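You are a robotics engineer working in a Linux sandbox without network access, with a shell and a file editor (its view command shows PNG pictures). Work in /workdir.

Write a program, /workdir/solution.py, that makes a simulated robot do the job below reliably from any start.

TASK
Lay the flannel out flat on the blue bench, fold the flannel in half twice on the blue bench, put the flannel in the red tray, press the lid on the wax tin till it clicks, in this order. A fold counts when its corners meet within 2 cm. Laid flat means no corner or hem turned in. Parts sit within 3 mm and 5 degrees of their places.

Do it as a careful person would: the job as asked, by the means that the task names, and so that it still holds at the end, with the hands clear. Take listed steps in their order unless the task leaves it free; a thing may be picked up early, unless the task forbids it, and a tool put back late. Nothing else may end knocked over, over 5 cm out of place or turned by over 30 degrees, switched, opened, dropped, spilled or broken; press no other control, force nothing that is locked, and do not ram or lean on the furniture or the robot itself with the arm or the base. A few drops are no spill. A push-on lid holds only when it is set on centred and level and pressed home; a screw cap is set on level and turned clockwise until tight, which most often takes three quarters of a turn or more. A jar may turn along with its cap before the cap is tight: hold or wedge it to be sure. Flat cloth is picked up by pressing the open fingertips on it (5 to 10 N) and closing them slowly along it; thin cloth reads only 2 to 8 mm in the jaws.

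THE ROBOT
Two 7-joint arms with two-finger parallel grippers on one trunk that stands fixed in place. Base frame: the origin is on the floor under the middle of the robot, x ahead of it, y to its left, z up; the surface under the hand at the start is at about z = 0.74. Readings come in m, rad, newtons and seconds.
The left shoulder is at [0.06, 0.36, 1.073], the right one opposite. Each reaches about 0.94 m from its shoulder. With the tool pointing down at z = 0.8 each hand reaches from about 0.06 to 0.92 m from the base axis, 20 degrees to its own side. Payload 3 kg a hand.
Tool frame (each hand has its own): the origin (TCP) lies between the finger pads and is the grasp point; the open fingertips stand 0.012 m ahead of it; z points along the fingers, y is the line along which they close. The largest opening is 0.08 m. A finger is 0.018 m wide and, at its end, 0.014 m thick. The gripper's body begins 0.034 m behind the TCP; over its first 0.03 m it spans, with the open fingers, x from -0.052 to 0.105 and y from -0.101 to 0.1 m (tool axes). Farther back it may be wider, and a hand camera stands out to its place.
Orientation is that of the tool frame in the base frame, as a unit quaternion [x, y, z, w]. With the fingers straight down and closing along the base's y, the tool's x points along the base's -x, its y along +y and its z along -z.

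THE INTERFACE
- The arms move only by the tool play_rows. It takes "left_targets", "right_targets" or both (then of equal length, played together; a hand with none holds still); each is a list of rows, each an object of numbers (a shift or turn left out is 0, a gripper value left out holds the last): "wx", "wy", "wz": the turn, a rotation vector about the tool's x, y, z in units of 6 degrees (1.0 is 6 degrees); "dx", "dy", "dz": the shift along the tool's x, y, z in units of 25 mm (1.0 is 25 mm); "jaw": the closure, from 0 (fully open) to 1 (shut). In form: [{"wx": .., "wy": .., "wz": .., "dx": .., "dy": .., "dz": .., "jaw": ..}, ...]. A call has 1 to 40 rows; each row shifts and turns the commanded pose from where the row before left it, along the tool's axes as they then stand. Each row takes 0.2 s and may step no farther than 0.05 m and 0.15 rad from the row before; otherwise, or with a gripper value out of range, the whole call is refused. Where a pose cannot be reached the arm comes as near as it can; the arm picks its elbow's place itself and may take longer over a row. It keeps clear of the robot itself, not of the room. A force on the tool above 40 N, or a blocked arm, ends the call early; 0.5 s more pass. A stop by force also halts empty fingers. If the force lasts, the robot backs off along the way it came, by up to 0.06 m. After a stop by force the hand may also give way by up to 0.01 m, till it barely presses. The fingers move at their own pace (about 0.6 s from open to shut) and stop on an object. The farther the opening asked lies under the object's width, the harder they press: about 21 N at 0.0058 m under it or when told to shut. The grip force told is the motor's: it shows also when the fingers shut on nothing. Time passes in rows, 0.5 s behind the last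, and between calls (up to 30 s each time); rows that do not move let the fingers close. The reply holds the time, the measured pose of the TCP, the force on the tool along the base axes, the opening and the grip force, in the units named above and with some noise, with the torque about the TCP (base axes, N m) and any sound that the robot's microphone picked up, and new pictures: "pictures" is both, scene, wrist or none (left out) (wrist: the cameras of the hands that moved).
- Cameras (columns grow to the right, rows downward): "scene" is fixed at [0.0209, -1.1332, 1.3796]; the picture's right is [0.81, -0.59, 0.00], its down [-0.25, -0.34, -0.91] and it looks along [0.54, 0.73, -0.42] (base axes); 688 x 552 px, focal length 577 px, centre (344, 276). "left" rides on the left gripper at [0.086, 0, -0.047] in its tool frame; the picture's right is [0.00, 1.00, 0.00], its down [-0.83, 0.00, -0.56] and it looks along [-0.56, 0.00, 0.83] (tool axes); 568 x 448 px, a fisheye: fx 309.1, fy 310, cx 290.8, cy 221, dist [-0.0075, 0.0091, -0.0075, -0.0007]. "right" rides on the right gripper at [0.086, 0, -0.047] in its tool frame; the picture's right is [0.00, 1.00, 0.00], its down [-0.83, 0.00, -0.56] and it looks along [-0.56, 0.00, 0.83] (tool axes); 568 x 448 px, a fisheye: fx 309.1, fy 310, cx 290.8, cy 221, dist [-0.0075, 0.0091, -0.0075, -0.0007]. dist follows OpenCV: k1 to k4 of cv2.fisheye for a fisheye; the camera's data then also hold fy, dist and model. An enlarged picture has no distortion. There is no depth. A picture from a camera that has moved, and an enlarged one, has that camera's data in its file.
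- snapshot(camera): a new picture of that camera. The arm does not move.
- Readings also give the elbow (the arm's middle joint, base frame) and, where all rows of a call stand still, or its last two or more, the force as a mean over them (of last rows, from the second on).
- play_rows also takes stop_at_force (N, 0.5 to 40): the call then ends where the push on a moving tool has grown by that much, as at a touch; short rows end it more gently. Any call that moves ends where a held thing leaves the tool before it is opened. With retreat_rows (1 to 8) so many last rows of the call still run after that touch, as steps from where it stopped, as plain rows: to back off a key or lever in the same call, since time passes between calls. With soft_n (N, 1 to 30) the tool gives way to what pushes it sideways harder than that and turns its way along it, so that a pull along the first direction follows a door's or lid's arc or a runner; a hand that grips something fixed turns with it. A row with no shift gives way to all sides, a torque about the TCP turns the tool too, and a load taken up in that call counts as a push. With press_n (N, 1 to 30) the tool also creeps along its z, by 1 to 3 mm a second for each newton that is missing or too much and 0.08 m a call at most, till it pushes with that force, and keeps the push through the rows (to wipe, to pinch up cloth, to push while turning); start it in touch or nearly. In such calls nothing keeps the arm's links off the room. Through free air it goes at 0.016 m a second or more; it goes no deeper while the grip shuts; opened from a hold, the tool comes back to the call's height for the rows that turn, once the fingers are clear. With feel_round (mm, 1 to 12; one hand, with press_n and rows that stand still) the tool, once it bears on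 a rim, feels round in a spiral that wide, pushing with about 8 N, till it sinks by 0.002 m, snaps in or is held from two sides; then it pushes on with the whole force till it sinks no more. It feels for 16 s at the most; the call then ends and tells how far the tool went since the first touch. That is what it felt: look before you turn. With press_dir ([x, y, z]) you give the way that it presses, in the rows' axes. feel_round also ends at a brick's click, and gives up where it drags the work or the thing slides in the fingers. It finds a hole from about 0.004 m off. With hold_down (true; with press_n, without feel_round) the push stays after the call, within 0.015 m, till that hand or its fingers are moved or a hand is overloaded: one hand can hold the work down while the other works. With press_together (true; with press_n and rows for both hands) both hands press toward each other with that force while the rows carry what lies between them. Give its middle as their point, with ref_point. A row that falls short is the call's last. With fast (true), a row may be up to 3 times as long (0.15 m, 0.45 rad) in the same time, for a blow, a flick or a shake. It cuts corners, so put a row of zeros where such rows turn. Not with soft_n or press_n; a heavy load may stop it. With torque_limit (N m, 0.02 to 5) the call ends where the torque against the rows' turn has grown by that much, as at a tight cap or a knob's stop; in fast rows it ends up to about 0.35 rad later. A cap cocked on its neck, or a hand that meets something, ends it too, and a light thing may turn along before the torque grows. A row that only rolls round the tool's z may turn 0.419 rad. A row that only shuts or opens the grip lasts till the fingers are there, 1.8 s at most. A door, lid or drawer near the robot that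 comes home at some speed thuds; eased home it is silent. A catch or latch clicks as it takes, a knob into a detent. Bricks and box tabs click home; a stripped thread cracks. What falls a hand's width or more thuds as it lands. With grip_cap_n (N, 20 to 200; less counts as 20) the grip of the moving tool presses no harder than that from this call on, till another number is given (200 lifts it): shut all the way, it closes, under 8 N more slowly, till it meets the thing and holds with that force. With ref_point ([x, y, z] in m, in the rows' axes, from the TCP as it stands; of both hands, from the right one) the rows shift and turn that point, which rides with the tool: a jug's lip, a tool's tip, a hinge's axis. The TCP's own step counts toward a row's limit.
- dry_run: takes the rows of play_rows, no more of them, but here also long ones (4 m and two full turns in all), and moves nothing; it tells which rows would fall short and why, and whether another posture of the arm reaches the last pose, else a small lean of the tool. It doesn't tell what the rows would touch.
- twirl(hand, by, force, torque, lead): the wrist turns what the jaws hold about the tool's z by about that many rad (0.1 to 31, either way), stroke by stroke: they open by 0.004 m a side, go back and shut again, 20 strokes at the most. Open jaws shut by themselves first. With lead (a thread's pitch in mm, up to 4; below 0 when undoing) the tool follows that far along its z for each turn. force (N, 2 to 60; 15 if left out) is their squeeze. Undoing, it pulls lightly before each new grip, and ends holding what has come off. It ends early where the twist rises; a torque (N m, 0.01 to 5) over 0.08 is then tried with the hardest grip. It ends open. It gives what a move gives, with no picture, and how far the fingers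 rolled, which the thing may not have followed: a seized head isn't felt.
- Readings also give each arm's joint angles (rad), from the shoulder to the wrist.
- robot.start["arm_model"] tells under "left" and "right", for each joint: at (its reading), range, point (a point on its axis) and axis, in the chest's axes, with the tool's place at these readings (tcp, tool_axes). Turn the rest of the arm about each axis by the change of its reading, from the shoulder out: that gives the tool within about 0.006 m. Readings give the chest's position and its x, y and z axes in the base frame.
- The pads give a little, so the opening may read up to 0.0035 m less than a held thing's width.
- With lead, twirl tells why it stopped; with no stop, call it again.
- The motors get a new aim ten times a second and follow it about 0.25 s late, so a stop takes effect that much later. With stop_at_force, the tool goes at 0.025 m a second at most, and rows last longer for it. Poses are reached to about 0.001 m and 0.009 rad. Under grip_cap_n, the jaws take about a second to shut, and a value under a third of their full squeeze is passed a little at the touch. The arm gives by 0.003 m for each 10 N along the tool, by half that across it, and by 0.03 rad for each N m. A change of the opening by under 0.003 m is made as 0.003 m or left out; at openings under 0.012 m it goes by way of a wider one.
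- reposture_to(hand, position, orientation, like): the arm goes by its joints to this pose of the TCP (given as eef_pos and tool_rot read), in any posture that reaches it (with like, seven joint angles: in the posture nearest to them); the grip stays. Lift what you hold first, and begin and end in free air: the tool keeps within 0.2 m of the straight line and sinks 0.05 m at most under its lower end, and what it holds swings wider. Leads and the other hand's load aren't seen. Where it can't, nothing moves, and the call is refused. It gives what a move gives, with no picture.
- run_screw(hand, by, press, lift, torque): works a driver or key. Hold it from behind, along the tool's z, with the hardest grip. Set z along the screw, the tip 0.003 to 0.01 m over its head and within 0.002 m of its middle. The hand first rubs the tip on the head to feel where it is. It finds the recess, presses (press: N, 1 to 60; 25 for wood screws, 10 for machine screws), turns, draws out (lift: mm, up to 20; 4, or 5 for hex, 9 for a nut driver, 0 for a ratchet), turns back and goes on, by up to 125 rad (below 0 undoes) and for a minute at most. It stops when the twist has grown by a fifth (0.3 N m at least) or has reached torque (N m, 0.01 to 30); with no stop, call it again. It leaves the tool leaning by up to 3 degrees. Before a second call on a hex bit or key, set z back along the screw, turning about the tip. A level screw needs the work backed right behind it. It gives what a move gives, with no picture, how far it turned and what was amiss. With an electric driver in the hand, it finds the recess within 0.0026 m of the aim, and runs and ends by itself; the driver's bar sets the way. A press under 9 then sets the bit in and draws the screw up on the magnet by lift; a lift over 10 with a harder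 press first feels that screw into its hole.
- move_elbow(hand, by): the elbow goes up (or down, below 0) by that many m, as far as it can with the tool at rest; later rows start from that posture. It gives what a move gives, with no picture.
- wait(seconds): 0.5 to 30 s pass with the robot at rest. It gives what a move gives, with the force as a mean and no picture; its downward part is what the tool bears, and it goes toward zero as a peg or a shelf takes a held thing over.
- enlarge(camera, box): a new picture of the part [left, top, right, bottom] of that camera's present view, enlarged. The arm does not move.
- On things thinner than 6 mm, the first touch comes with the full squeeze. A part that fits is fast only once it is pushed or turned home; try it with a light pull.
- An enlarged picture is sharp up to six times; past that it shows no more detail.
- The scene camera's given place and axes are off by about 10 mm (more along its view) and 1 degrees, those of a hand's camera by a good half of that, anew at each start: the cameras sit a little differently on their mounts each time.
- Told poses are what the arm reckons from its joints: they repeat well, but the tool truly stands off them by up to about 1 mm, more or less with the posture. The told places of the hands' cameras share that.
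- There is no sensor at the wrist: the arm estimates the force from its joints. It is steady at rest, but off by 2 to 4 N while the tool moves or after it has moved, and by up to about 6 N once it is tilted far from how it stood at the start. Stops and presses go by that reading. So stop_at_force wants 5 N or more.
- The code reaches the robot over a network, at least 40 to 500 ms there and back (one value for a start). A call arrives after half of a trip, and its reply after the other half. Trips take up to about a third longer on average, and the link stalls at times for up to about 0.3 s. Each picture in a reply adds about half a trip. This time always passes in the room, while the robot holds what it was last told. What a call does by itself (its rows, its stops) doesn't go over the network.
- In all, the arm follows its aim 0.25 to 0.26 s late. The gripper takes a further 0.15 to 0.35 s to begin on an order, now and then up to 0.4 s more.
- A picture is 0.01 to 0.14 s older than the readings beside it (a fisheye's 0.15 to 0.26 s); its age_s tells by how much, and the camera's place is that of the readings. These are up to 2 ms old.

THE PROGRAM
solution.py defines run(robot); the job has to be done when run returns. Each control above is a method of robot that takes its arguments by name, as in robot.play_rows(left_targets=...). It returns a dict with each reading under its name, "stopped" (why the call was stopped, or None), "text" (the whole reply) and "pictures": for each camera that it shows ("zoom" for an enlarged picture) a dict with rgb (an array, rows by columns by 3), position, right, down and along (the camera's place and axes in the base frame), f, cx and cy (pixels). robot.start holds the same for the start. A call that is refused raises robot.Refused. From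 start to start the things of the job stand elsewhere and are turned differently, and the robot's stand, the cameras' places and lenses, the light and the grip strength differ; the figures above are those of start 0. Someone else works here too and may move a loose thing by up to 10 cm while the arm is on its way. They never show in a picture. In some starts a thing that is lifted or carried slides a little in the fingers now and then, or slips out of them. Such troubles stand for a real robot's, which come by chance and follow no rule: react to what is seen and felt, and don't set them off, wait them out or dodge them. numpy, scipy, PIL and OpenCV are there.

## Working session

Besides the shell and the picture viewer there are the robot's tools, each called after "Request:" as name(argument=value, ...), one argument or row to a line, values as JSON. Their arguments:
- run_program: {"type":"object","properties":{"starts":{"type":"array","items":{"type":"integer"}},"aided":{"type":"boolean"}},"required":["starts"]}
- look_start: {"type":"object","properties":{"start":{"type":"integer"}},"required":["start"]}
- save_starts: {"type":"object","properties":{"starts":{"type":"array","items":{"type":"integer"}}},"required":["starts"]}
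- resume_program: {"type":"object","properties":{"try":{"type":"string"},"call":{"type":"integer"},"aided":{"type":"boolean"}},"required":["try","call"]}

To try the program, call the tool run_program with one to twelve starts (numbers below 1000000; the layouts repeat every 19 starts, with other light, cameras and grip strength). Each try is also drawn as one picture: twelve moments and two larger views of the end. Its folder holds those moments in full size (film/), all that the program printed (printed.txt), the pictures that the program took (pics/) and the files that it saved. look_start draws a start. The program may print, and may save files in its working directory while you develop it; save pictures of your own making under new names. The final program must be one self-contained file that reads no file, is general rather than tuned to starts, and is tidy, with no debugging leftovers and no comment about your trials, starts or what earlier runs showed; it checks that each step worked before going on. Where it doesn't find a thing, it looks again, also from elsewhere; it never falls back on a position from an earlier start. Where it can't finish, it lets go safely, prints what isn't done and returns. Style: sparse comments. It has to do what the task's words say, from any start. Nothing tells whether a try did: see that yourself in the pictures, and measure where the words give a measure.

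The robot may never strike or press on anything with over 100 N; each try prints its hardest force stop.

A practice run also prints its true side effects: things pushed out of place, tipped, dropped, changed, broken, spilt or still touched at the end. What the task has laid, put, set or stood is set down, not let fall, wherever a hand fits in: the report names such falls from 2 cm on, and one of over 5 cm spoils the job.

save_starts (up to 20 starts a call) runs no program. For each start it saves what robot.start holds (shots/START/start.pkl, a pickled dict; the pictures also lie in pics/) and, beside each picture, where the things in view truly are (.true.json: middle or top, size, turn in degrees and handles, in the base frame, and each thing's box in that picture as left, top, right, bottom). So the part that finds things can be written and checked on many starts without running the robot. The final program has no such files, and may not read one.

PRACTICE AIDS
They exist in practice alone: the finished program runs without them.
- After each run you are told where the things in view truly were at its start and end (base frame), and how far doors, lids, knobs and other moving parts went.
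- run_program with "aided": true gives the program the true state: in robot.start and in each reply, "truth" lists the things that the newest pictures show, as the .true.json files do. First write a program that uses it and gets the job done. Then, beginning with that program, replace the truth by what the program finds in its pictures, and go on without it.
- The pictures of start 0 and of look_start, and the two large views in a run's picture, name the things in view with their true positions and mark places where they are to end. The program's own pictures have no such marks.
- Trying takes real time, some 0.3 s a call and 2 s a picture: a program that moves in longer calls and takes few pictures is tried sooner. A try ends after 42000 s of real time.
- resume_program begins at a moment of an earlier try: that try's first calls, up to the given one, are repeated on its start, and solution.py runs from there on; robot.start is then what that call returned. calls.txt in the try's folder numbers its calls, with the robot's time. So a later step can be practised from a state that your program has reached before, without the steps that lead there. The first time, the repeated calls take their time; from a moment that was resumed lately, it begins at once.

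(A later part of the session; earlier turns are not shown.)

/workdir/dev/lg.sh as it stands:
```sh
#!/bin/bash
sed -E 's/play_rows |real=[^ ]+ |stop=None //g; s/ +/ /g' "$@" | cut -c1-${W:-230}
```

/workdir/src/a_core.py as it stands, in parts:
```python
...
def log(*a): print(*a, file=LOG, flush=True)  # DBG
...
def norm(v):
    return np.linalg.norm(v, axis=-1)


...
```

View /workdir/tmp/m.png

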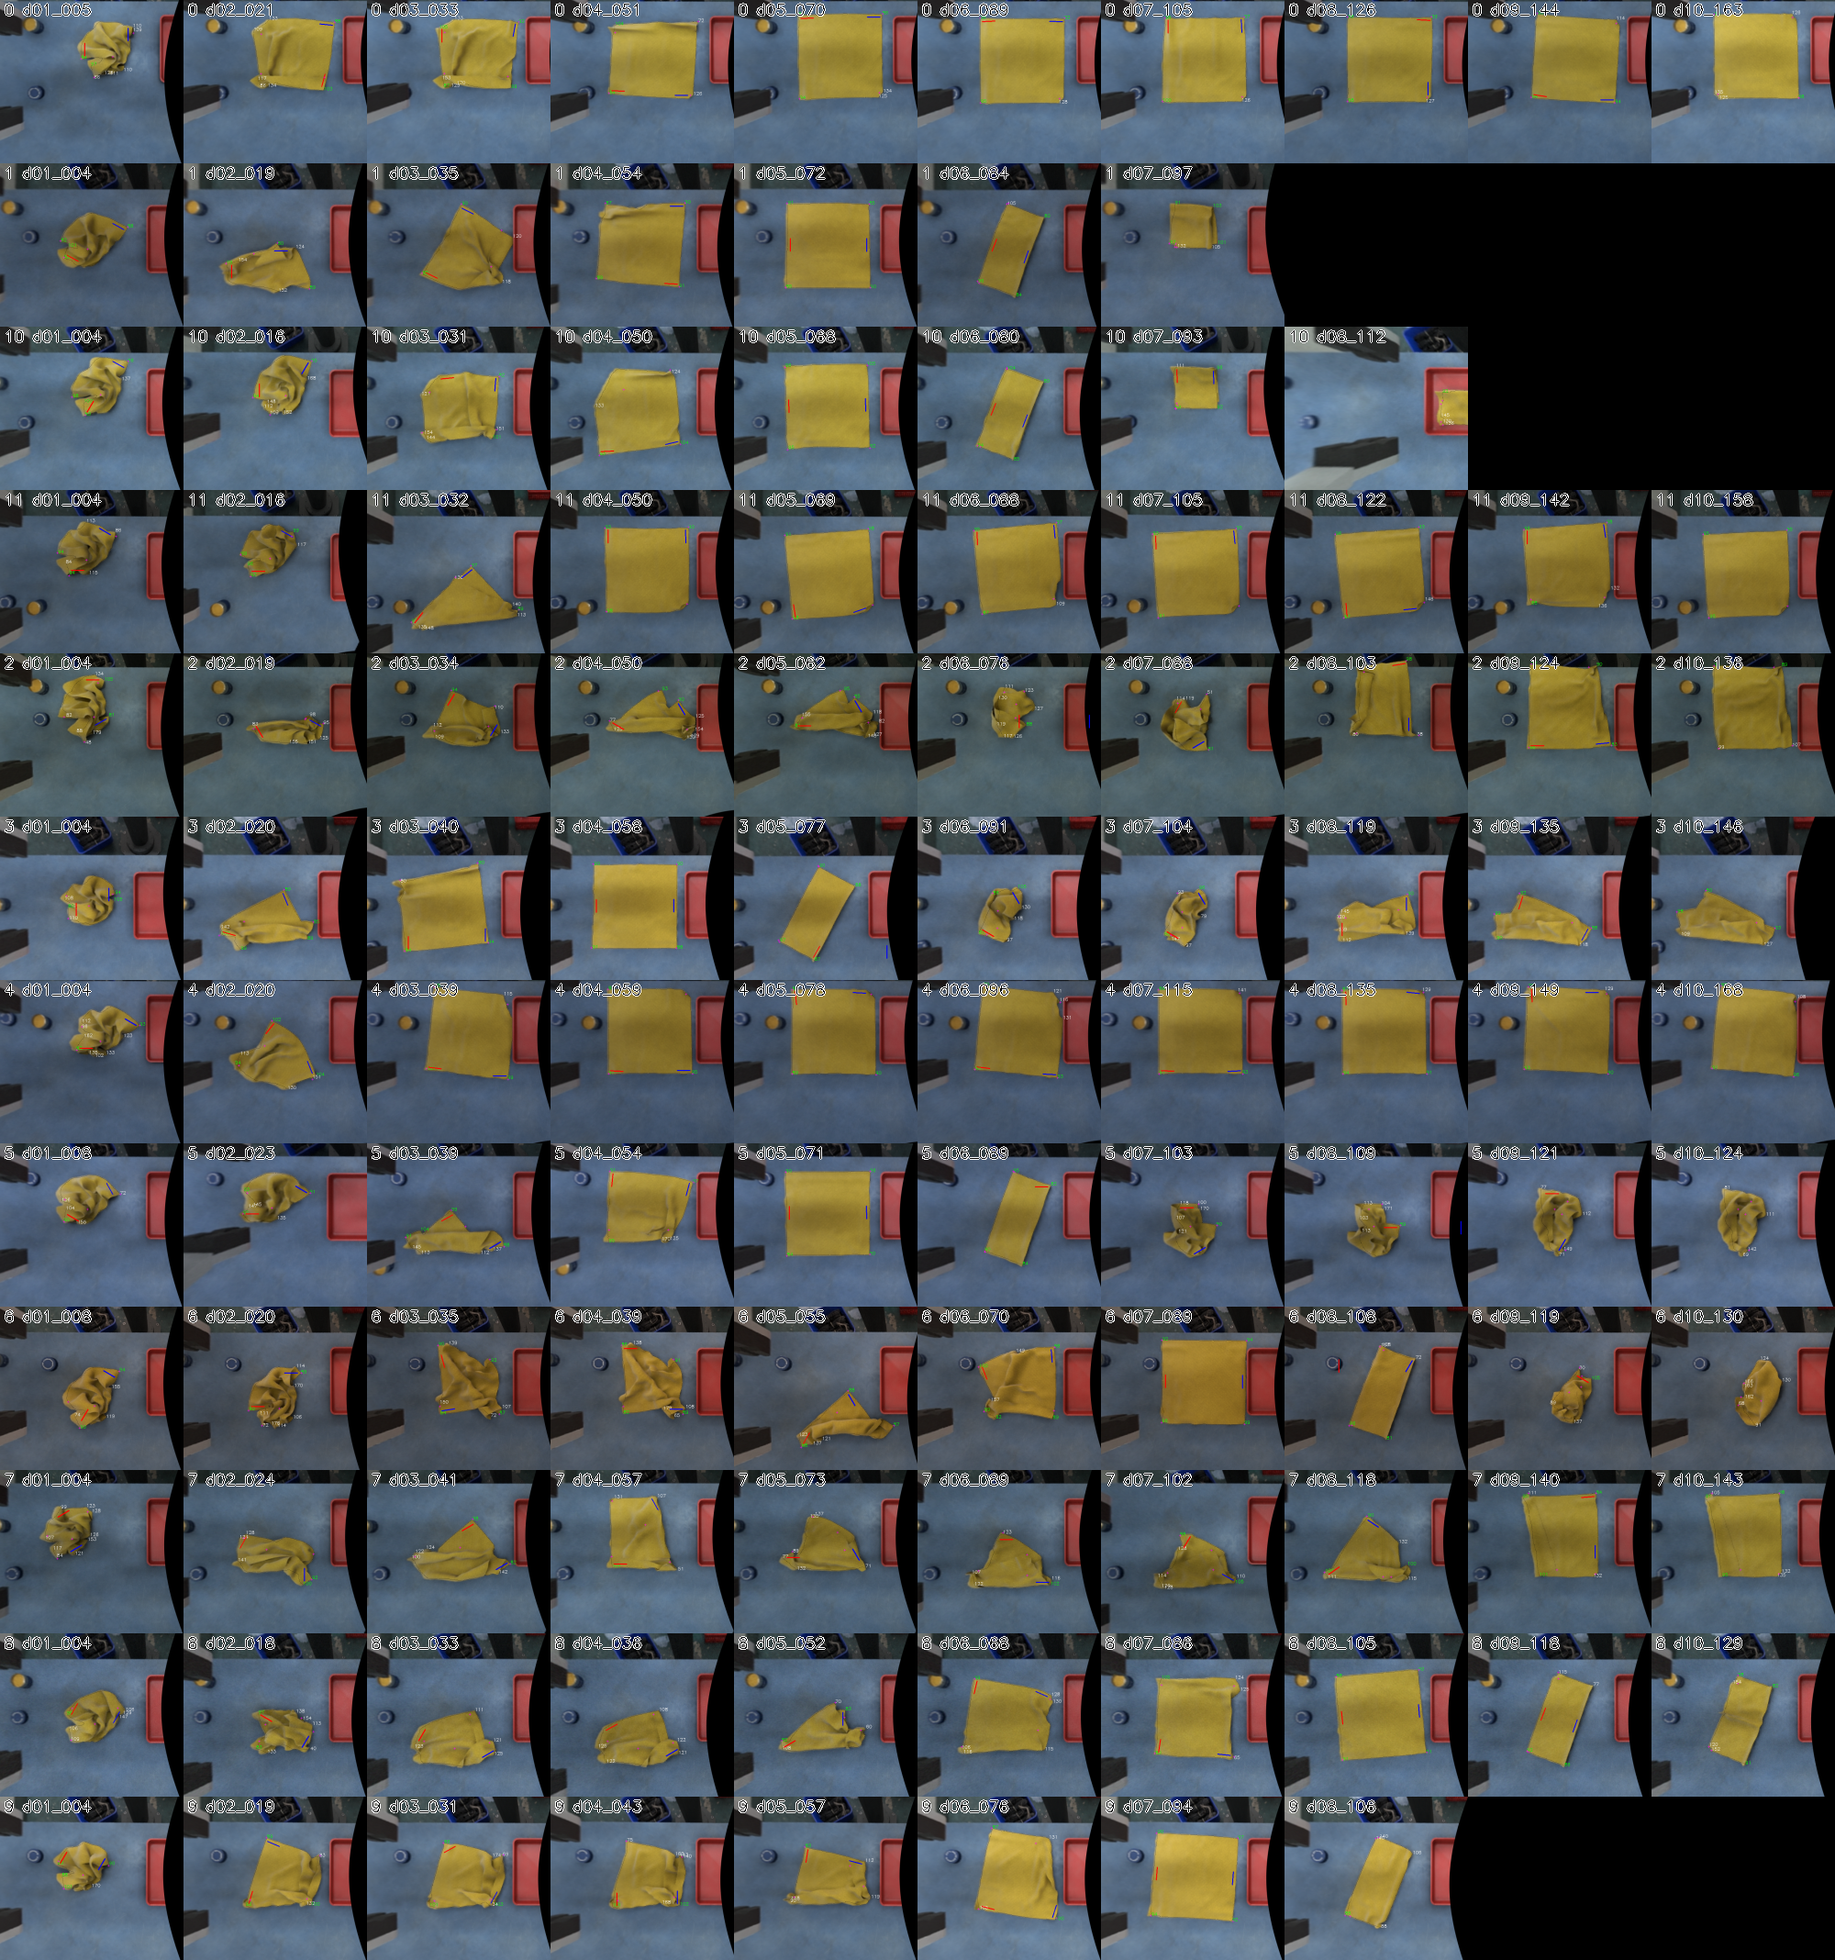

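```bash
cd /workdir; for s in 0 1 2 3 4 5 6 7 8 9 10 11; do echo "== $s"; grep -E "^(HOLD|LAY|STAGE|MISHAP|TAUT)" runs/012_start$s/log.txt | awk '/^STAGE/{printf "\n  S%s a%s c%s:", $2,$6,$4} /^HOLD/{printf " %s%s", $2, ($3=="again"?"*":"")} /^LAY/{printf " way%s%s", $3, ($4=="edge"?"E":"")} /^TAUT/{printf " T%.3f", $2} /^MISHAP/{printf " !!%s", substr($0,8,40)}' | tr '\n' '|' | fold -w 400; echo; done
```

```text
== 0
|  S-1 a0.30 c3: rim T0.227 way1|  S-1 a0.72 c20: hem !!an arm fell short|  S-1 a0.71 c32: whole T0.316 way-1|  S-1 a0.90 c50: hem T0.225 way1E|  S-1 a1.02 c69: whole T0.239 way-1|  S-1 a1.03 c88: whole* !!a pinch has missed|  S-1 a1.01 c104: whole* T0.313 way-1|  S-1 a1.03 c125: hem T0.263 way-1|  S-1 a1.02 c143: whole T0.243 way1E
== 1
|  S-1 a0.33 c3: rim T0.353 way1|  S-1 a0.38 c18: rim T0.267 way1|  S-1 a0.67 c34: whole T0.310 way-1|  S-1 a0.94 c53: whole T0.317 way1E|  S0 a1.02 c71: fold|  S1 a0.49 c83: fold|  S-1 a0.27 c96:
== 2
|  S-1 a0.26 c3: rim T0.215 way1|  S-1 a0.20 c18: rim T0.245 way1|  S-1 a0.36 c33: rim T0.340 way1|  S-1 a0.34 c49: rim !!a pinch has missed|  S-1 a0.33 c61: rim !!a hand has lost the flannel|  S-1 a0.18 c76: shake|  S-1 a0.22 c87: rim T0.228 way1|  S-1 a0.55 c102: hem T0.235 way-1|  S-1 a0.89 c123: whole !!a pinch has missed
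== 3
|  S-1 a0.25 c3: rim T0.292 way1|  S-1 a0.43 c19: whole T0.297 way-1|  S-1 a0.89 c39: whole T0.313 way1E|  S0 a1.02 c57: fold|  S1 a0.50 c70: shake|  S-1 a0.20 c88: rim !!an arm fell short|  S-1 a0.21 c103: rim T0.259 way1|  S-1 a0.37 c118: rim T0.379 way1|  S-1 a0.44 c134: whole !!a pinch has missed
== 4
|  S-1 a0.27 c3: rim T0.329 way1|  S-1 a0.45 c19: hem T0.225 way-1|  S-1 a0.97 c38: whole T0.242 way1E|  S-1 a1.02 c58: whole* T0.241 way1E|  S-1 a1.02 c77: hem T0.245 way-1|  S-1 a1.00 c95: whole T0.241 way1E|  S-1 a1.02 c114: whole* T0.241 way1E|  S-1 a1.02 c134: hem !!a pinch has missed|  S-1 a1.01 c148: hem T0.245 way-1
== 5
|  S-1 a0.28 c3: rim !!a pinch has missed|  S-1 a0.31 c22: rim T0.368 way1|  S-1 a0.33 c38: rim T0.264 way1|  S-1 a0.73 c53: whole T0.315 way-1|  S0 a1.01 c70: fold|  S1 a0.50 c82: shake|  S-1 a0.21 c100: rim !!something is in the way of the fingers|  S-1 a0.21 c106: shake|  S-1 a0.26 c120: rim !!something is in the way of the fingers
== 6
|  S-1 a0.29 c3: rim !!an arm fell short|  S-1 a0.31 c19: rim T0.227 way1|  S-1 a0.48 c34: hem !!something is in the way of the fingers|  S-1 a0.47 c38: rim T0.374 way1|  S-1 a0.33 c54: rim T0.258 way1|  S-1 a0.63 c69: whole T0.314 way-1|  S0 a1.02 c88: fold|  S1 a0.48 c101: shake|  S-1 a0.18 c119: shake
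== 7
|  S-1 a0.24 c3: rim T0.241 way1|  S-1 a0.36 c23: rim T0.391 way1|  S-1 a0.48 c40: rim T0.228 way1|  S-1 a0.56 c56: rim T0.308 way1|  S-1 a0.40 c72: rim T0.273 way1|  S-1 a0.38 c88: rim !!a pinch has missed|  S-1 a0.38 c101: rim T0.321 way1|  S-1 a0.46 c117: hem T0.247 way-1|  S-1 a0.78 c137: hem !!something is in the way of the fingers
== 8
|  S-1 a0.29 c3: rim !!stopped in row 4 (right hand): the arm w|  S-1 a0.26 c17: rim T0.302 way1|  S-1 a0.46 c32: rim !!the flannel has moved|  S-1 a0.46 c35: rim T0.300 way1|  S-1 a0.33 c51: rim T0.261 way1|  S-1 a0.78 c67: hem T0.268 way-1|  S-1 a0.86 c85: hem T0.262 way1E|  S0 a1.02 c104: fold|  S1 a0.49 c117: fold !!a pinch has missed
== 9
|  S-1 a0.25 c3: rim T0.210 way1|  S-1 a0.55 c18: hem !!an arm fell short|  S-1 a0.56 c30: rim !!a pinch has missed|  S-1 a0.55 c42: rim T0.290 way1|  S-1 a0.50 c56: hem T0.179 way-1|  S-1 a0.85 c75: hem T0.259 way1E|  S0 a1.00 c93: fold|  S-1 a0.49 c105:
== 10
|  S-1 a0.30 c3: rim !!a pinch has missed|  S-1 a0.34 c15: rim T0.247 way1|  S-1 a0.66 c30: hem T0.193 way-1|  S-1 a0.89 c49: whole T0.236 way1E|  S0 a1.00 c67: fold|  S1 a0.48 c79: fold|  S2 a0.25 c92: stow|  S-1 a0.20 c111:
== 11
|  S-1 a0.28 c3: rim !!an arm fell short|  S-1 a0.27 c15: rim T0.397 way1|  S-1 a0.49 c31: whole T0.241 way-1|  S-1 a1.01 c49: whole* T0.316 way-1|  S-1 a1.02 c68: hem T0.245 way1E|  S-1 a0.99 c87: whole T0.316 way-1|  S-1 a1.02 c104: whole* T0.317 way-1|  S-1 a1.01 c121: hem T0.244 way1E|  S-1 a0.96 c141: whole T0.316 way-1
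```

```bash
cd /workdir; for s in 0 4 5 7 8; do echo "== $s"; grep -B3 -E "stop=.*(force|blocked|arm w)" runs/012_start$s/log.txt | grep -vE "TRUE|^--" | grep -B2 -E "stop=.*(40|blocked|arm w)" | W=300 dev/lg.sh | head -14; done
```

```text
== 0
#6 t=13.0 l:[ 0.3877 0.0292 0.8393 -89.8381 0.0807] F[-0.2, -0.4, 1.7] w0.0449 g0.1 r:[ 0.4474 -0.1412 0.8404 89.8375 0.1625] F[1.4, -0.4, -0.8] w0.0449 g0.1 [0.17 0.26 1.36] [ 0.18 -0.29 1.37]
--
#24 t=46.0 l:[ 0.3478 0.0878 0.7544 -4.815 0.1193] F[-1.4, 0.2, 3.9] w0.0451 g0.0 r:[ 0.5705 0.0764 0.7548 75.7802 0.1608] F[0.7, -0.3, 3.1] w0.0443 g0.0
#25 t=47.2 l:[ 0.3477 0.0876 0.7542 -4.9293 0.229 ] F[1.0, 0.2, 7.7] w0.0451 g0.1 r:[ 0.5706 0.0766 0.7544 75.6196 0.4824] F[0.2, 0.1, 7.1] w0.0443 g0.1
#26 t=48.3 stop=stopped in row 2 (right hand): the arm was blocked (forearm on the other arm); the commanded pose is now the measured one l:[ 0.3524 0.0864 0.7543 -4.9294 0.1194] F[-0.5, -2.7, 4.2] w0.0451 g0.1 r:[ 0.5669 0.0763 0.755 75.6194 0.7337] F[-0.6, 1.4, 0.1] w0.0445 g0.1
#27 t=51.2 l:[ 0.3526 0.0867 0.7546 -5.0438 0.229 ] F[-0.8, -0.4, 2.7] w0.0025 g21.3 r:[ 0.5662 0.0766 0.755 75.4575 0.5232] F[0.5, -1.1, 1.1] w0.0021 g20.7
#28 t=52.2 stop=stopped in row 1 (left hand): the arm was blocked (arm near the other arm); the commanded pose is now the measured one l:[ 0.3525 0.0868 0.7546 -5.0438 0.229 ] F[0.9, 1.0, 2.5] w0.0025 g21.3 r:[ 0.5661 0.0765 0.7553 75.4581 0.6634] F[0.5, -0.5, 1.6] w0.0021 g20.9
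--
#36 t=66.7 stop=stopped in row 3 (right hand): the force on the tool changed by as much as was asked; the commanded pose now lies on the row's line, as far along as t l:[ 0.369 0.1052 0.7545 -100.1397 -0.1165] F[0.5, -2.0, 2.1] w0.0445 g0.0 r:[ 0.3923 -0.1818 0.7548 90. 0. ] F[-0.4, 1.4, -0.6] w0.04
#37 t=67.9 l:[ 0.3698 0.1047 0.7543 -100.1397 -0.1165] F[0.1, -0.3, 3.9] w0.0445 g0.0 r:[ 0.3923 -0.1814 0.7543 90.1621 -0.0812] F[0.4, 0.0, 8.0] w0.0451 g0.1
#38 t=70.0 stop=stopped in row 1 (right hand): the force on the tool passed its limit at 40 N (the readings are from after the stop); the commanded pose is now the me l:[ 0.3703 0.1048 0.7541 -100.1395 -0.0879] F[-0.7, 0.4, 5.2] w0.0025 g20.7 r:[ 0.3925 -0.1809 0.755 89.919 0.0001] F[0.2, -0.7, 1.0]
#39 t=70.8 l:[ 0.3692 0.1016 0.7788 -100.1397 -0.1757] F[0.4, -3.3, 1.0] w0.0025 g20.9 r:[ 0.3912 -0.179 0.7783 89.8377 0.0814] F[-0.5, 0.8, -1.6] w0.0027 g13.6
#40 t=71.6 l:[ 0.3694 0.1015 0.7788 -100.1397 -0.1757] F[-0.8, -1.5, 1.6] w0.0025 g20.6 r:[ 0.3916 -0.1786 0.7782 89.8377 0.0814] F[-0.9, 0.9, -2.3] w0.0027 g13.4
#41 t=75.2 l:[ 0.55 0.0407 1.124 -104.2196 0.1408] F[-1.4, -0.7, -0.5] w0.0025 g21.2 r:[ 0.5492 -0.2381 1.1243 85.6264 0.1495] F[-0.7, -0.8, 0.5] w0.0027 g13.7
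== 4
#5 t=14.2 l:[ 0.4174 0.0406 0.8401 -30.1584 0.1405] F[-0.6, -0.9, -0.6] w0.0451 g0.0 r:[ 0.5189 -0.1375 0.8406 180.1146 0. ] F[-0.3, 2.0, 1.5] w0.0451 g0.1 [0.18 0.26 1.36] [ 0.22 -0.3 1.35]
#6 t=15.8 l:[ 0.4173 0.0397 0.7663 -30.2689 0.1107] F[-1.9, 1.2, -0.8] w0.0451 g0.1 r:[ 0.5211 -0.138 0.7663 180.0003 -0.3438] F[-0.4, 1.2, 2.7] w0.0451 g0.1
#7 t=17.5 stop=stopped in row 3 (right hand): the force on the tool changed by as much as was asked; the commanded pose now lies on the row's line, as far along as t l:[ 0.4175 0.0406 0.7548 -29.7965 -0.251 ] F[-2.1, -1.2, -1.1] w0.0451 g0.1 r:[ 0.5226 -0.1373 0.7593 180.1146 -0.0006] F[-1.2, 2.5, 4
--
#34 t=79.8 stop=stopped in row 3 (left hand): the force on the tool changed by as much as was asked; the commanded pose now lies on the row's line, as far along as th l:[ 0.3452 0.0237 0.7572 -23.5426 -0.2057] F[-0.8, 0.6, 0.8] w0.0026 g9.6 r:[ 0.3459 -0.1932 0.754 95.8386 -0.2552] F[-1.5, 0.8, 1.9]
#35 t=81.1 l:[ 0.3453 0.0236 0.7568 -23.5426 -0.2057] F[-1.0, 1.6, 4.3] w0.0026 g9.8 r:[ 0.3461 -0.1932 0.7535 95.6762 -0.008 ] F[-2.4, -2.9, 15.0] w0.0024 g31.9
#36 t=83.8 stop=stopped in row 1 (right hand): the force on the tool passed its limit at 40 N (the readings are from after the stop); the commanded pose is now the me l:[ 0.3452 0.0238 0.7571 -23.5426 -0.2057] F[-0.7, -0.2, -1.4] w0.0444 g0.0 r:[ 0.3462 -0.1928 0.7537 95.6762 -0.0161] F[-0.9, 2.0, 2
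--
#68 t=154.6 l:[0.5504 0.0114 1.1236 0.2292 0. ] F[-1.7, -0.1, -1.0] w0.0026 g13.7 r:[ 0.5499 -0.2107 1.1245 -4.1284 -0.2415] F[-0.3, 1.3, -0.1] w0.0024 g31.8
#69 t=156.1 stop=stopped in row 4 (left hand): the force on the tool changed by as much as was asked; the commanded pose now lies on the row's line, as far along as th l:[0.5505 0.0209 1.1239 0.2293 0.1148] F[-3.0, -3.0, -0.1] w0.0026 g13.2 r:[ 0.5496 -0.2204 1.1241 -4.0127 -0.2211] F[-0.4, 3.8, 2.0
#84 t=193.1 l:[ 0.3013 0.0085 0.7541 -2.7493 0.3408] F[-1.4, 1.2, 8.1] w0.0055 g3.3 r:[ 0.3214 -0.2236 0.754 94.6201 -0.1619] F[-1.7, 0.9, 4.7] w0.0024 g32.2
--
#103 t=237.4 l:[ 0.6225 0.024 0.7753 -2.5209 -0.3461] F[-1.2, -0.1, -1.0] w0.0029 g6.0 r:[ 0.6 -0.1974 0.7762 -8.2611 0.1143] F[-1.2, 0.4, -0.8] w0.0024 g32.1
#104 t=238.3 l:[ 0.6226 0.024 0.7753 -2.5209 -0.3461] F[-1.5, 0.0, -1.1] w0.0029 g6.0 r:[ 0.6001 -0.1975 0.7762 -8.2611 0.1143] F[-1.3, 0.5, -1.0] w0.0024 g32.2
== 5
#9 t=13.7 l:[ 0.4309 -0.0427 0.8401 -59.7451 -0.3404] F[-2.3, 0.5, 0.0] w0.0451 g0.0 r:[ 0.5464 -0.1893 0.8395 150.0932 -0.3026] F[-1.9, -0.4, -1.0] w0.0451 g0.0 [0.2 0.22 1.34] [ 0.23 -0.3 1.35]
#10 t=15.0 l:[ 0.4302 -0.0449 0.7662 -59.8458 0.2707] F[0.4, -1.2, 0.4] w0.0451 g0.0 r:[ 0.5465 -0.1897 0.7668 149.9821 0.251 ] F[-1.3, 0.5, 0.1] w0.0451 g0.1
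#11 t=16.6 stop=stopped in row 3 (right hand): the force on the tool changed by as much as was asked; the commanded pose now lies on the row's line, as far along as t l:[ 0.4311 -0.0442 0.7541 -60.2575 -0.115 ] F[-1.3, 0.1, 1.6] w0.0451 g0.1 r:[ 0.5479 -0.1903 0.7587 149.9821 0.0297] F[-0.4, -0.4, 2
#24 t=41.1 l:[ 0.4316 -0.0117 0.84 -30.2688 -0.1914] F[-0.7, 1.0, 0.1] w0.0451 g0.0 r:[ 0.5296 -0.2074 0.8405 180.3438 0.1146] F[-0.1, -0.3, 0.3] w0.0451 g0.0 [0.25 0.3 1.33] [ 0.22 -0.32 1.36]
--
#57 t=107.2 l:[ 0.4334 0.0661 0.7548 -106.007 0.3672] F[-0.9, -0.2, 0.6] w0.0449 g0.0 r:[ 0.3962 -0.2339 0.7545 85.0566 -0.3168] F[-0.3, 0.0, 0.0] w0.0446 g0.3
#58 t=108.4 l:[ 0.4337 0.0661 0.7545 -106.0075 0.2068] F[-3.3, 0.7, 8.0] w0.0451 g0.3 r:[ 0.3963 -0.2338 0.754 85.0561 0.007 ] F[-1.0, -0.6, 7.3] w0.0446 g0.0
#59 t=111.2 stop=stopped in row 1 (right hand): the force on the tool passed its limit at 40 N (the readings are from after the stop); the commanded pose is now the me l:[ 0.4339 0.0659 0.7548 -105.8473 0.39 ] F[-0.8, 0.7, 0.3] w0.0024 g34.1 r:[ 0.3959 -0.2336 0.754 85.38 0.0196] F[-1.2, 0.1, 5.8] w
#60 t=112.1 l:[ 0.4332 0.0642 0.7784 -105.8477 -0.0223] F[-0.2, 0.1, -0.5] w0.0024 g34.4 r:[ 0.396 -0.2325 0.7788 84.8942 0. ] F[-0.8, 0.7, -0.3] w0.0024 g33.8
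#61 t=115.0 l:[ 0.55 0.0481 1.1248 -99.0834 0.1744] F[-0.2, 0.6, 0.5] w0.0024 g33.7 r:[ 0.5493 -0.2487 1.1244 92.4305 0.4033] F[-1.4, 0.6, -0.7] w0.0024 g33.6
#62 t=116.5 stop=stopped in row 4 (right hand): the force on the tool changed by as much as was asked; the commanded pose now lies on the row's line, as far along as t l:[ 0.5486 0.057 1.1244 -99.2448 0.0873] F[-1.4, -3.1, -0.4] w0.0024 g34.4 r:[ 0.5495 -0.2577 1.1237 92.4305 0.4033] F[-1.1, 3.6, -1
--
HOLD rim (array([ 0.6779, -0.088 ]), array([-0.5 , 0.866])) (array([ 0.5059, -0.138 ]), array([0., 1.])) -73.79097507219201 0.1791200714604591 [-76.209 73.791]
STATE 7 call 103 area 0.21 [(118, 1.2, 0.21, False), (108, 1.1, 1.01, False), (121, 1.0, 1.01, False), (90, 2.0, 0.22, (131, 54)), (170, 0.0, 1.0, False), (100, 1.1, 0.6, False)]
== 7
#5 t=14.2 l:[ 0.5614 -0.1785 0.8397 -150.2036 0. ] F[-1.0, -0.5, 1.0] w0.045 g0.1 r:[ 0.4244 -0.2282 0.8385 29.6562 0. ] F[-0.5, -0.3, -0.6] w0.045 g0.1 [0.32 0.21 1.19] [ 0.16 -0.33 1.38]
#6 t=15.6 l:[ 0.563 -0.178 0.7684 -150.0922 0.0887] F[-0.2, -0.4, 3.6] w0.045 g0.0 r:[ 0.4243 -0.2285 0.7663 30.269 0.0299] F[0.7, -1.5, -1.1] w0.045 g0.0
#7 t=16.8 stop=stopped in row 3 (left hand): the force on the tool changed by as much as was asked; the commanded pose now lies on the row's line, as far along as th l:[ 0.5623 -0.1781 0.7655 -150.0929 -0.0812] F[-0.1, -1.1, 0.9] w0.045 g0.0 r:[ 0.424 -0.2276 0.7613 30.2691 0.1406] F[2.8, -0.3, 0.3]
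#8 t=18.1 l:[ 0.5625 -0.1779 0.7611 -150.0929 -0.0812] F[-0.3, -0.9, 3.3] w0.0449 g0.0 r:[ 0.424 -0.2275 0.7544 30.2691 0.1406] F[1.9, 0.1, 1.1] w0.045 g0.1
#9 t=19.4 l:[ 0.5624 -0.178 0.7594 -149.9822 -0.081 ] F[0.1, -1.0, 6.2] w0.0449 g0.0 r:[ 0.4241 -0.2274 0.754 30.2691 0.1406] F[0.4, -0.8, 7.3] w0.045 g0.2
#10 t=20.5 stop=stopped in row 3 (right hand): the force on the tool passed its limit at 40 N (the readings are from after the stop); the commanded pose is now the me l:[ 0.5624 -0.178 0.76 -149.9823 -0.2213] F[-0.1, -1.5, 4.1] w0.0449 g0.0 r:[ 0.4243 -0.2274 0.7552 30.2689 0.1107] F[0.5, 0.4, 1.4] 
--
#64 t=130.8 l:[ 0.3948 -0.0696 0.7769 -60.2573 -0.0832] F[0.8, 0.1, 0.6] w0.0055 g2.3 r:[ 0.6148 -0.1973 0.7754 179.6559 -0.1156] F[2.4, -0.3, -0.2] w0.003 g19.6
#65 t=131.6 l:[ 0.3949 -0.0695 0.7768 -60.2573 -0.0832] F[0.8, 0.2, 0.6] w0.0055 g2.6 r:[ 0.6149 -0.1973 0.7755 179.6559 -0.1156] F[2.4, -0.3, -0.1] w0.003 g19.5
#66 t=135.2 l:[ 0.5506 0.0275 1.1244 -119.1735 0.0408] F[-1.0, 0.6, 1.5] w0.0043 g21.9 r:[ 0.5504 -0.2275 1.1245 120.6662 0.1134] F[1.1, 0.5, -2.5] w0.003 g19.6
--
#76 t=156.3 l:[ 0.5861 0.0043 0.7563 -60.1006 0.0991] F[-0.7, 0.2, 4.8] w0.0443 g0.1 r:[ 0.5991 -0.2456 0.756 -0.1151 0.2294] F[2.2, 0.8, 2.3] w0.0449 g0.1
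#77 t=157.6 l:[ 0.5862 0.0043 0.756 -60.2572 0.2557] F[-1.0, 0.1, 7.0] w0.0443 g0.1 r:[ 0.5992 -0.2456 0.7555 -0.1156 0.3441] F[0.8, 0.7, 7.3] w0.0449 g0.1
#78 t=159.0 stop=stopped in row 3 (right hand): the arm was blocked (forearm on the other arm); the commanded pose is now the measured one l:[ 0.5884 -0.0065 0.7565 -60.0013 0.355 ] F[0.2, 1.0, 3.1] w0.0443 g0.1 r:[ 0.5989 -0.2349 0.7561 -0.3452 0.4594] F[1.3, -0.3, 2.1] w0.0449 g0.1
== 8
#5 t=11.6 l:[ 0.5846 -0.0164 0.8404 -120.155 0.1564] F[-0.7, -0.3, 0.9] w0.0451 g0.1 r:[ 0.5503 -0.1845 0.84 60.2572 -0.0991] F[1.1, -0.7, 0.1] w0.0451 g0.1 [0.27 0.23 1.29] [ 0.22 -0.29 1.35]
--
#11 t=22.7 l:[ 0.585 -0.0204 0.7541 -119.4868 0.0165] F[-0.5, -0.7, 6.2] w0.0066 g3.9 r:[ 0.5548 -0.1804 0.7552 59.8453 -0.015 ] F[2.2, -2.0, 8.7] w0.0026 g28.0
#12 t=24.0 l:[ 0.5818 -0.0207 0.774 -119.7425 -0.0159] F[-1.6, -1.2, 0.0] w0.0039 g29.1 r:[ 0.5528 -0.1807 0.775 59.7457 -0.0571] F[1.5, -0.3, -0.6] w0.0026 g28.2
#13 t=25.3 stop=stopped in row 4 (right hand): the arm was blocked (forearm on the other arm); the commanded pose is now the measured one l:[ 0.5828 -0.0249 0.8682 -120.7661 0.0567] F[-1.0, 0.7, 2.4] w0.0039 g28.6 r:[ 0.5571 -0.1824 0.8699 59.433 0.4119] F[0.0, -1.2, 0.6] w0.0026 g27.9
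MISHAP stopped in row 4 (right hand): the arm was blocked (forearm on the other arm); the commanded pose is now the measured one
SITE -0.779 [ 0.724 -0.084] 0 1 0.16 room 0.04 0.065 spare 0.04 0.173 gap 0.01 0.035
#14 t=26.8 stop=stopped in row 5 (left hand): the arm was blocked (arm near the other arm); the commanded pose is now the measured one l:[ 0.5818 -0.0264 1.0037 -120.9195 0.7378] F[-1.5, -0.2, 2.2] w0.0039 g29.1 r:[ 0.5566 -0.1808 1.0031 59.5897 0.8242] F[1.1, -0.4, 1.1] w0.0026 g28.5
--
BARE 235
#38 t=77.7 l:[ 0.7257 0.0026 0.7667 -149.8716 0.1106] F[0.6, -0.7, 3.0] w0.0447 g0.2 r:[ 0.6238 -0.2368 0.7665 29.6563 -0.0293] F[2.2, -0.4, 1.2] w0.0454 g0.1
#39 t=79.2 stop=stopped in row 3 (left hand): the force on the tool changed by as much as was asked; the commanded pose now lies on the row's line, as far along as th l:[ 0.7261 0.0027 0.7583 -150.2035 -0.1403] F[-1.1, -0.4, 2.1] w0.0447 g0.1 r:[ 0.6243 -0.2376 0.7548 30.269 0. ] F[1.0, -0.6, 1.4] w
#43 t=84.5 l:[ 0.7213 -0.0102 0.759 -150.2329 0.1401] F[-2.6, -1.5, 6.1] w0.0077 g26.4 r:[ 0.6293 -0.2257 0.7544 30.1285 0.3616] F[2.5, -0.6, 6.7] w0.0026 g23.0
```

```bash
cd /workdir; for s in 0 1 2 3 4 5 6 7 8 9 10 11; do echo "== $s"; grep -B3 -E "^MISHAP" runs/012_start$s/log.txt | grep -E "^#|MISHAP|TEXT" | grep -B1 MISHAP | grep -v '^--' | W=230 dev/lg.sh ; done
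```

```text
== 0
 TEXT left hand out of reach, approached as far as the arm can: row 1 (row 1: the arm would meet the other arm; short by 0.021 m and 0.0 rad)
MISHAP an arm fell short
#101 t=202.4 l:[ 0.3346 0.0508 0.7783 -2.6351 0. ] F[-0.2, -1.4, -0.2] w0.0 g16.3 r:[ 0.3345 -0.1765 0.7789 4.2421 0.1103] F[0.1, -1.1, -0.1] w0.0025 g20.8
MISHAP a pinch has missed
== 1
== 2
#58 t=133.8 l:[ 0.4735 0.0318 0.7763 -59.9029 -0.3704] F[-0.1, 1.9, 2.1] w0.0 g15.1 r:[ 0.5366 -0.2017 0.7757 150.0901 -0.48 ] F[-1.0, 0.3, 0.1] w0.0025 g15.1
MISHAP a pinch has missed
#72 t=163.8 stop=stopped in row 9 (left hand): the held thing left the tool; the commanded pose is now the measured one l:[ 0.5487 0.0448 1.1243 -79.8605 -0.0143] F[1.1, 0.4, 0.6] w0.0 g15.2 r:[ 0.549 -0.2431 1.1235 159.9642 0.092
MISHAP a hand has lost the flannel
#133 t=300.6 l:[ 0.6088 0.036 0.7755 4.2418 -0.2206] F[-1.1, 0.9, 1.3] w0.0025 g19.8 r:[ 0.6151 -0.1854 0.7752 0.2295 -0.344 ] F[-0.1, 0.1, -0.6] w0.0 g13.0
MISHAP a pinch has missed
== 3
 TEXT left hand out of reach, approached as far as the arm can: row 1 (row 1: the arm would meet the other arm; short by 0.024 m and 0.0 rad)
MISHAP an arm fell short
#143 t=307.6 l:[ 0.7174 -0.0175 0.7741 -119.4868 -0.2144] F[0.4, -1.3, -0.3] w0.0029 g10.3 r:[ 0.5932 -0.269 0.7763 71.7681 -0.2529] F[-0.3, 1.1, -0.7] w0.0 g17.1
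MISHAP a pinch has missed
== 4
#145 t=324.5 l:[ 0.3013 0.021 0.7785 -6.0736 -0.1083] F[-0.8, -2.0, 0.2] w0.0 g25.1 r:[ 0.3213 -0.2255 0.7786 92.1068 -0.0795] F[2.3, 2.3, -0.9] w0.0024 g31.7
MISHAP a pinch has missed
== 5
#17 t=28.1 l:[ 0.4338 -0.0476 0.7759 -59.8449 -0.2557] F[-2.0, -0.3, 0.0] w0.0017 g29.6 r:[ 0.5425 -0.1857 0.7766 150.2031 -0.2805] F[-1.5, 0.6, -0.2] w0.0 g0.1
MISHAP a pinch has missed
 TEXT right hand out of reach, approached as far as the arm can: row 1 (row 1: the arm would meet the other arm; short by 0.011 m and 0.035 rad)
MISHAP something is in the way of the fingers
 TEXT right hand out of reach, approached as far as the arm can: row 1 (row 1: the arm would meet the other arm; short by 0.023 m and 0.07 rad)
MISHAP something is in the way of the fingers
== 6
 TEXT left hand out of reach, approached as far as the arm can: row 1 (row 1: the arm would meet the other arm; short by 0.035 m and 0.0 rad)
MISHAP an arm fell short
#37 t=87.5 stop=stopped in row 3 (left hand): the arm was blocked (arm near the other arm); the commanded pose is now the measured one l:[ 0.6622 -0.1504 0.8148 -170.3598 2.1799] F[0.9, -0.5, 0.2] w0.0451 g0.1 r:[ 0.4676 -0.1791 0
MISHAP something is in the way of the fingers
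== 7
#98 t=203.9 l:[ 0.6934 0.0206 0.7585 -178.8546 0.4572] F[-0.5, 0.6, 1.2] w0.0 g17.0 r:[ 0.5346 -0.1211 0.7567 -0.0002 -0.1146] F[2.1, -0.6, 0.9] w0.0023 g6.7
MISHAP a pinch has missed
 TEXT left hand out of reach, approached as far as the arm can: row 1 (row 1: the arm would meet the other arm; short by 0.006 m and 0.0 rad)
MISHAP something is in the way of the fingers
== 8
#13 t=25.3 stop=stopped in row 4 (right hand): the arm was blocked (forearm on the other arm); the commanded pose is now the measured one l:[ 0.5828 -0.0249 0.8682 -120.7661 0.0567] F[-1.0, 0.7, 2.4] w0.0039 g28.6 r:[ 0.5571 -0.18
MISHAP stopped in row 4 (right hand): the arm was blocked (forearm on the other arm); the commanded pose is now the measured one
#34 t=69.5 l:[ 0.7305 0.0012 0.8405 -150.2026 -0.31 ] F[0.2, -0.9, 0.5] w0.0447 g0.2 r:[ 0.6548 -0.2614 0.8399 59.9025 -0.1145] F[1.0, -0.3, -0.8] w0.0454 g0.0 [0.35 0.26 1.18] [ 0.28 -0.31 1.31]
MISHAP the flannel has moved
#126 t=248.9 l:[ 0.6183 -0.0536 0.776 -110.3632 0.0573] F[-1.0, -0.6, -0.3] w0.0 g10.6 r:[ 0.5717 -0.1818 0.7757 69.6368 0.0654] F[1.5, -0.4, -0.7] w0.0024 g29.0
MISHAP a pinch has missed
== 9
 TEXT left hand out of reach, approached as far as the arm can: row 1 (row 1: the arm would meet the other arm; short by 0.021 m and 0.0 rad)
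MISHAP an arm fell short
#39 t=75.9 l:[ 0.6469 0.0213 0.7757 -119.899 -0.2139] F[1.3, 1.4, 1.1] w0.0032 g34.4 r:[ 0.4632 -0.1475 0.7761 30.1286 -0.0511] F[-0.1, -0.6, -0.9] w0.0 g11.6
MISHAP a pinch has missed
== 10
#12 t=27.4 l:[ 0.4041 -0.0123 0.7543 -29.7961 -0.3323] F[0.5, -1.0, 0.1] w0.0 g5.0 r:[ 0.5656 -0.1184 0.7585 59.7453 0.2981] F[-0.8, 0.9, 1.6] w0.004 g39.2
MISHAP a pinch has missed
== 11
 TEXT left hand out of reach, approached as far as the arm can: row 1 (row 1: the arm would meet the other arm; short by 0.031 m and 0.0 rad)
MISHAP an arm fell short
```

```bash
cd /workdir; cat > dev/fa.py <<'E'
import sys,re,glob,numpy as np
np.set_printoptions(precision=3,suppress=True,linewidth=200)
for d in sorted(glob.glob(f'/workdir/runs/{sys.argv[1]}*')):
    last=None;shapes=[];act=None
    for l in open(d+'/log.txt'):
        if 'TRUE' in l: last=l
        if l.startswith('SHAPE'): shapes.append(l)
        if l.startswith('HOLD'): act=l.strip()
        if l.startswith('STAGE'):
            if act and ('fold' in act or 'stow' in act) and last:
                c=np.array(eval(re.search(r'\[\[.*\]\]',last).group(0)))
                D=np.linalg.norm(c[:,None,:2]-c[None,:,:2],axis=-1)
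                ds=sorted(D[np.triu_indices(4,1)])
                print(d.split('/')[-1],act[:95]); print('    ->',l.split()[1],'gaps',np.array(ds),c.round(3).tolist(),last.split()[-2:]); print('      ',shapes[0][:105].strip() if shapes else '')
            shapes=[];act=None
E
python3 dev/fa.py 012
```

```text
012_start1 HOLD fold 0 [ 0.5749 -0.1044] -0.07655681384187574 to [ 0.616 -0.042] 70
    -> 1 gaps [0.007 0.008 0.331 0.335 0.336 0.34 ] [[0.408, -0.119, 0.741], [0.411, -0.125, 0.742], [0.721, -0.241, 0.741], [0.727, -0.236, 0.741]] ['0.51', '0.756']
       SHAPE 1 off [ 0.0051 -0.0046 -0.0005 -0.0067] stray 0.0042 blunt 0.0063 skew 0.0009 area 0.490 [[0.409, -
012_start1 HOLD fold 1 [ 0.5988 -0.1111] -20.3339825685415 to [ 0.424 -0.108] 0
    -> -1 gaps [0.007 0.012 0.014 0.024 0.027 0.033] [[0.584, -0.179, 0.743], [0.571, -0.184, 0.741], [0.568, -0.208, 0.741], [0.583, -0.186, 0.744]] ['0.28', '0.77']
       SHAPE 2 off [ 0.0195 -0.0015 -0.001   0.0084] stray 0.0128 blunt 0.0165 skew 0.0070 area 0.269 [[0.581, -
012_start10 HOLD fold 0 [ 0.5636 -0.1092] 1.0253672036089085 to [ 0.616 -0.042] 70
    -> 1 gaps [0.005 0.011 0.327 0.328 0.332 0.333] [[0.419, -0.125, 0.75], [0.725, -0.241, 0.75], [0.729, -0.231, 0.741], [0.414, -0.124, 0.741]] ['0.5', '0.759']
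       SHAPE 1 off [-0.0012 -0.0062 -0.0001 -0.0077] stray 0.0051 blunt 0.0069 skew 0.0007 area 0.482 [[0.416, -
012_start10 HOLD fold 1 [ 0.6021 -0.1152] -20.301006301463417 to [ 0.424 -0.108] 0
    -> 2 gaps [0.002 0.011 0.013 0.014 0.02  0.022] [[0.555, -0.179, 0.741], [0.577, -0.182, 0.749], [0.575, -0.183, 0.741], [0.565, -0.174, 0.741]] ['0.26', '0.772']
       SHAPE 2 off [ 0.0046  0.0006 -0.0003 -0.0043] stray 0.0059 blunt 0.0087 skew 0.0126 area 0.252 [[0.415, -
012_start10 HOLD stow [ 0.449  -0.1045] -2.2417314935364914
    -> -1 gaps [0.014 0.014 0.072 0.083 0.085 0.096] [[0.545, 0.148, 0.748], [0.641, 0.151, 0.756], [0.63, 0.143, 0.756], [0.558, 0.143, 0.745]] ['0.21', '0.777']
       SHAPE 2 off [ 0.0033 -0.0303  0.0014 -0.0373] stray 0.0070 blunt 0.0069 skew 0.0023 area 0.203 [[0.636, 0
012_start3 HOLD fold 0 [ 0.6045 -0.1437] 0.21460558418124265 to [ 0.666 -0.09 ] 62
    -> 1 gaps [0.004 0.007 0.335 0.337 0.338 0.341] [[0.445, -0.145, 0.743], [0.743, -0.303, 0.741], [0.749, -0.299, 0.741], [0.449, -0.143, 0.741]] ['0.52', '0.756']
       SHAPE 1 off [ 0.0055 -0.0051  0.006  -0.0024] stray 0.0034 blunt 0.0041 skew 0.0041 area 0.501 [[0.449, -
012_start5 HOLD fold 0 [ 0.5257 -0.1063] 0.41492096305421455 to [ 0.572 -0.018] 70
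    -> 1 gaps [0.001 0.006 0.337 0.337 0.338 0.338] [[0.681, -0.211, 0.741], [0.681, -0.212, 0.743], [0.362, -0.099, 0.741], [0.365, -0.094, 0.741]] ['0.51', '0.755']
       SHAPE 1 off [ 0.0042 -0.0046  0.0024 -0.0033] stray 0.0031 blunt 0.0043 skew 0.0033 area 0.497 [[0.362, -
012_start6 HOLD fold 0 [ 0.5479 -0.0705] -0.4655025194033442 to [ 0.616 -0.024] 70
    -> 1 gaps [0.009 0.02  0.325 0.331 0.333 0.338] [[0.423, -0.086, 0.741], [0.722, -0.214, 0.741], [0.724, -0.223, 0.742], [0.409, -0.1, 0.744]] ['0.5', '0.759']
       SHAPE 1 off [ 0.0102 -0.0029  0.0006 -0.0148] stray 0.0069 blunt 0.0059 skew 0.0023 area 0.485 [[0.405, -
012_start8 HOLD fold 0 [ 0.5726 -0.0983] 5.154195623531933 to [ 0.616 -0.048] 70
    -> 1 gaps [0.007 0.023 0.317 0.317 0.338 0.338] [[0.406, -0.121, 0.741], [0.723, -0.239, 0.741], [0.72, -0.245, 0.742], [0.429, -0.12, 0.743]] ['0.51', '0.757']
       SHAPE 1 off [ 0.005  -0.0031  0.0053 -0.0081] stray 0.0098 blunt 0.0113 skew 0.0042 area 0.495 [[0.405, -
012_start9 HOLD fold 0 [ 0.5656 -0.1068] -3.568417682412246 to [ 0.616 -0.042] 70
    -> -1 gaps [0.013 0.021 0.327 0.331 0.334 0.339] [[0.412, -0.107, 0.741], [0.727, -0.219, 0.745], [0.724, -0.24, 0.741], [0.416, -0.119, 0.741]] ['0.51', '0.764']
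       SHAPE 1 off [ 0.0056 -0.0032 -0.0016 -0.0057] stray 0.0104 blunt 0.0115 skew 0.0016 area 0.491 [[0.407, -
```

```bash
cd /workdir; for s in 3 5 6; do echo == $s; awk '/^STAGE 1/{f=1} f{print} /^HOLD/{if(f) exit}' runs/012_start$s/log.txt | W=250 dev/lg.sh | head -14; done
```

```text
== 3
STAGE 1 call 70 area 0.50
SITE -0.969 [ 0.474 -0.132] 0 -1 0.137 room 0.046 0.108 spare 0.178 0.121 gap 0.006 0.006
#71 dry 18 left hand would fall short: row 7 (row 7: the arm would meet the other arm; short by 0.014 m and 0.035 rad; another posture of the arm reaches the last pose)
#72 dry 19 left hand would fall short: row 7 (row 7: the arm would meet the other arm; short by 0.014 m and 0.035 rad; another posture of the arm reaches the last pose)
#73 dry 17 left hand would fall short: row 7 (row 7: the arm would meet the other arm; short by 0.014 m and 0.035 rad; another posture of the arm reaches the last pose)
#74 dry 16 left hand would fall short: row 7 (row 7: the arm would meet the other arm; short by 0.014 m and 0.035 rad; another posture of the arm reaches the last pose)
#75 dry 21 left hand would fall short: row 7 (row 7: the arm would meet the other arm; short by 0.014 m and 0.035 rad; another posture of the arm reaches the last pose)
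#76 dry 16 left hand would fall short: row 7 (row 7: the arm would meet the other arm; short by 0.014 m and 0.035 rad; another posture of the arm reaches the last pose)
#77 dry 22 left hand would fall short: row 7 (row 7: the arm would meet the other arm; short by 0.014 m and 0.035 rad; another posture of the arm reaches the last pose)
STATE 5 call 77 area 0.50 [(90, 1.8, 0.15, (161, 333)), (97, 2.7, 0.36, (332, 155)), (88, 0.8, 0.1, (154, 335)), (88, 1.8, 0.11, (335, 161))]
HOLD shake right
== 5
STAGE 1 call 82 area 0.50
SITE -0.819 [ 0.374 -0.084] 0 -1 0.137 room 0.046 0.104 spare 0.114 0.137 gap 0.006 0.006
#83 dry 16 left hand would fall short: row 9 (row 9: the arm would meet the other arm; short by 0.117 m and 0.0 rad; another posture of the arm reaches the last pose) | right hand would fall short: row 7 (row 7: the arm would meet the other ar
#84 dry 15 left hand would fall short: row 9 (row 9: the arm would meet the other arm; short by 0.117 m and 0.0 rad; another posture of the arm reaches the last pose) | right hand would fall short: row 7 (row 7: the arm would meet the other ar
#85 dry 17 left hand would fall short: row 9 (row 9: the arm would meet the other arm; short by 0.117 m and 0.0 rad; another posture of the arm reaches the last pose) | right hand would fall short: row 7 (row 7: the arm would meet the other ar
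#86 dry 15 left hand would fall short: row 9 (row 9: the arm would meet the other arm; short by 0.117 m and 0.0 rad; another posture of the arm reaches the last pose) | right hand would fall short: row 7 (row 7: the arm would meet the other ar
#87 dry 19 left hand would fall short: row 9 (row 9: the arm would meet the other arm; short by 0.117 m and 0.0 rad; another posture of the arm reaches the last pose) | right hand would fall short: row 7 (row 7: the arm would meet the other ar
#88 dry 16 left hand would fall short: row 9 (row 9: the arm would meet the other arm; short by 0.117 m and 0.0 rad; another posture of the arm reaches the last pose) | right hand would fall short: row 7 (row 7: the arm would meet the other ar
#89 dry 20 left hand would fall short: row 9 (row 9: the arm would meet the other arm; short by 0.117 m and 0.0 rad; another posture of the arm reaches the last pose) | right hand would fall short: row 7 (row 7: the arm would meet the other ar
STATE 6 call 89 area 0.50 [(90, 1.5, 0.07, (331, 159)), (85, 0.8, 0.13, (159, 335)), (82, 2.0, 0.13, (335, 157)), (95, 1.9, 0.17, (157, 333))]
HOLD shake right
== 6
STAGE 1 call 101 area 0.48
SITE -0.894 [ 0.424 -0.102] 0 -1 0.132 room 0.046 0.128 spare 0.147 0.171 gap 0.006 0.006
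#102 dry 17 left hand would fall short: row 6 (row 6: the arm would meet the other arm; short by 0.014 m and 0.017 rad; another posture of the arm reaches the last pose)
#103 dry 16 left hand would fall short: row 6 (row 6: the arm would meet the other arm; short by 0.014 m and 0.017 rad; another posture of the arm reaches the last pose)
#104 dry 18 left hand would fall short: row 6 (row 6: the arm would meet the other arm; short by 0.014 m and 0.017 rad; another posture of the arm reaches the last pose)
#105 dry 16 left hand would fall short: row 6 (row 6: the arm would meet the other arm; short by 0.014 m and 0.017 rad; another posture of the arm reaches the last pose)
#106 dry 20 left hand would fall short: row 6 (row 6: the arm would meet the other arm; short by 0.014 m and 0.017 rad; another posture of the arm reaches the last pose)
#107 dry 16 left hand would fall short: row 6 (row 6: the arm would meet the other arm; short by 0.014 m and 0.017 rad; another posture of the arm reaches the last pose)
#108 dry 21 left hand would fall short: row 6 (row 6: the arm would meet the other arm; short by 0.014 m and 0.017 rad; another posture of the arm reaches the last pose)
STATE 8 call 108 area 0.48 [(107, 2.3, 0.75, False), (97, 0.6, 0.1, (337, 156)), (81, 1.4, 0.18, (155, 340)), (73, 1.0, 0.16, False), (109, 2.5, 0.88, False)]
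HOLD shake left
```

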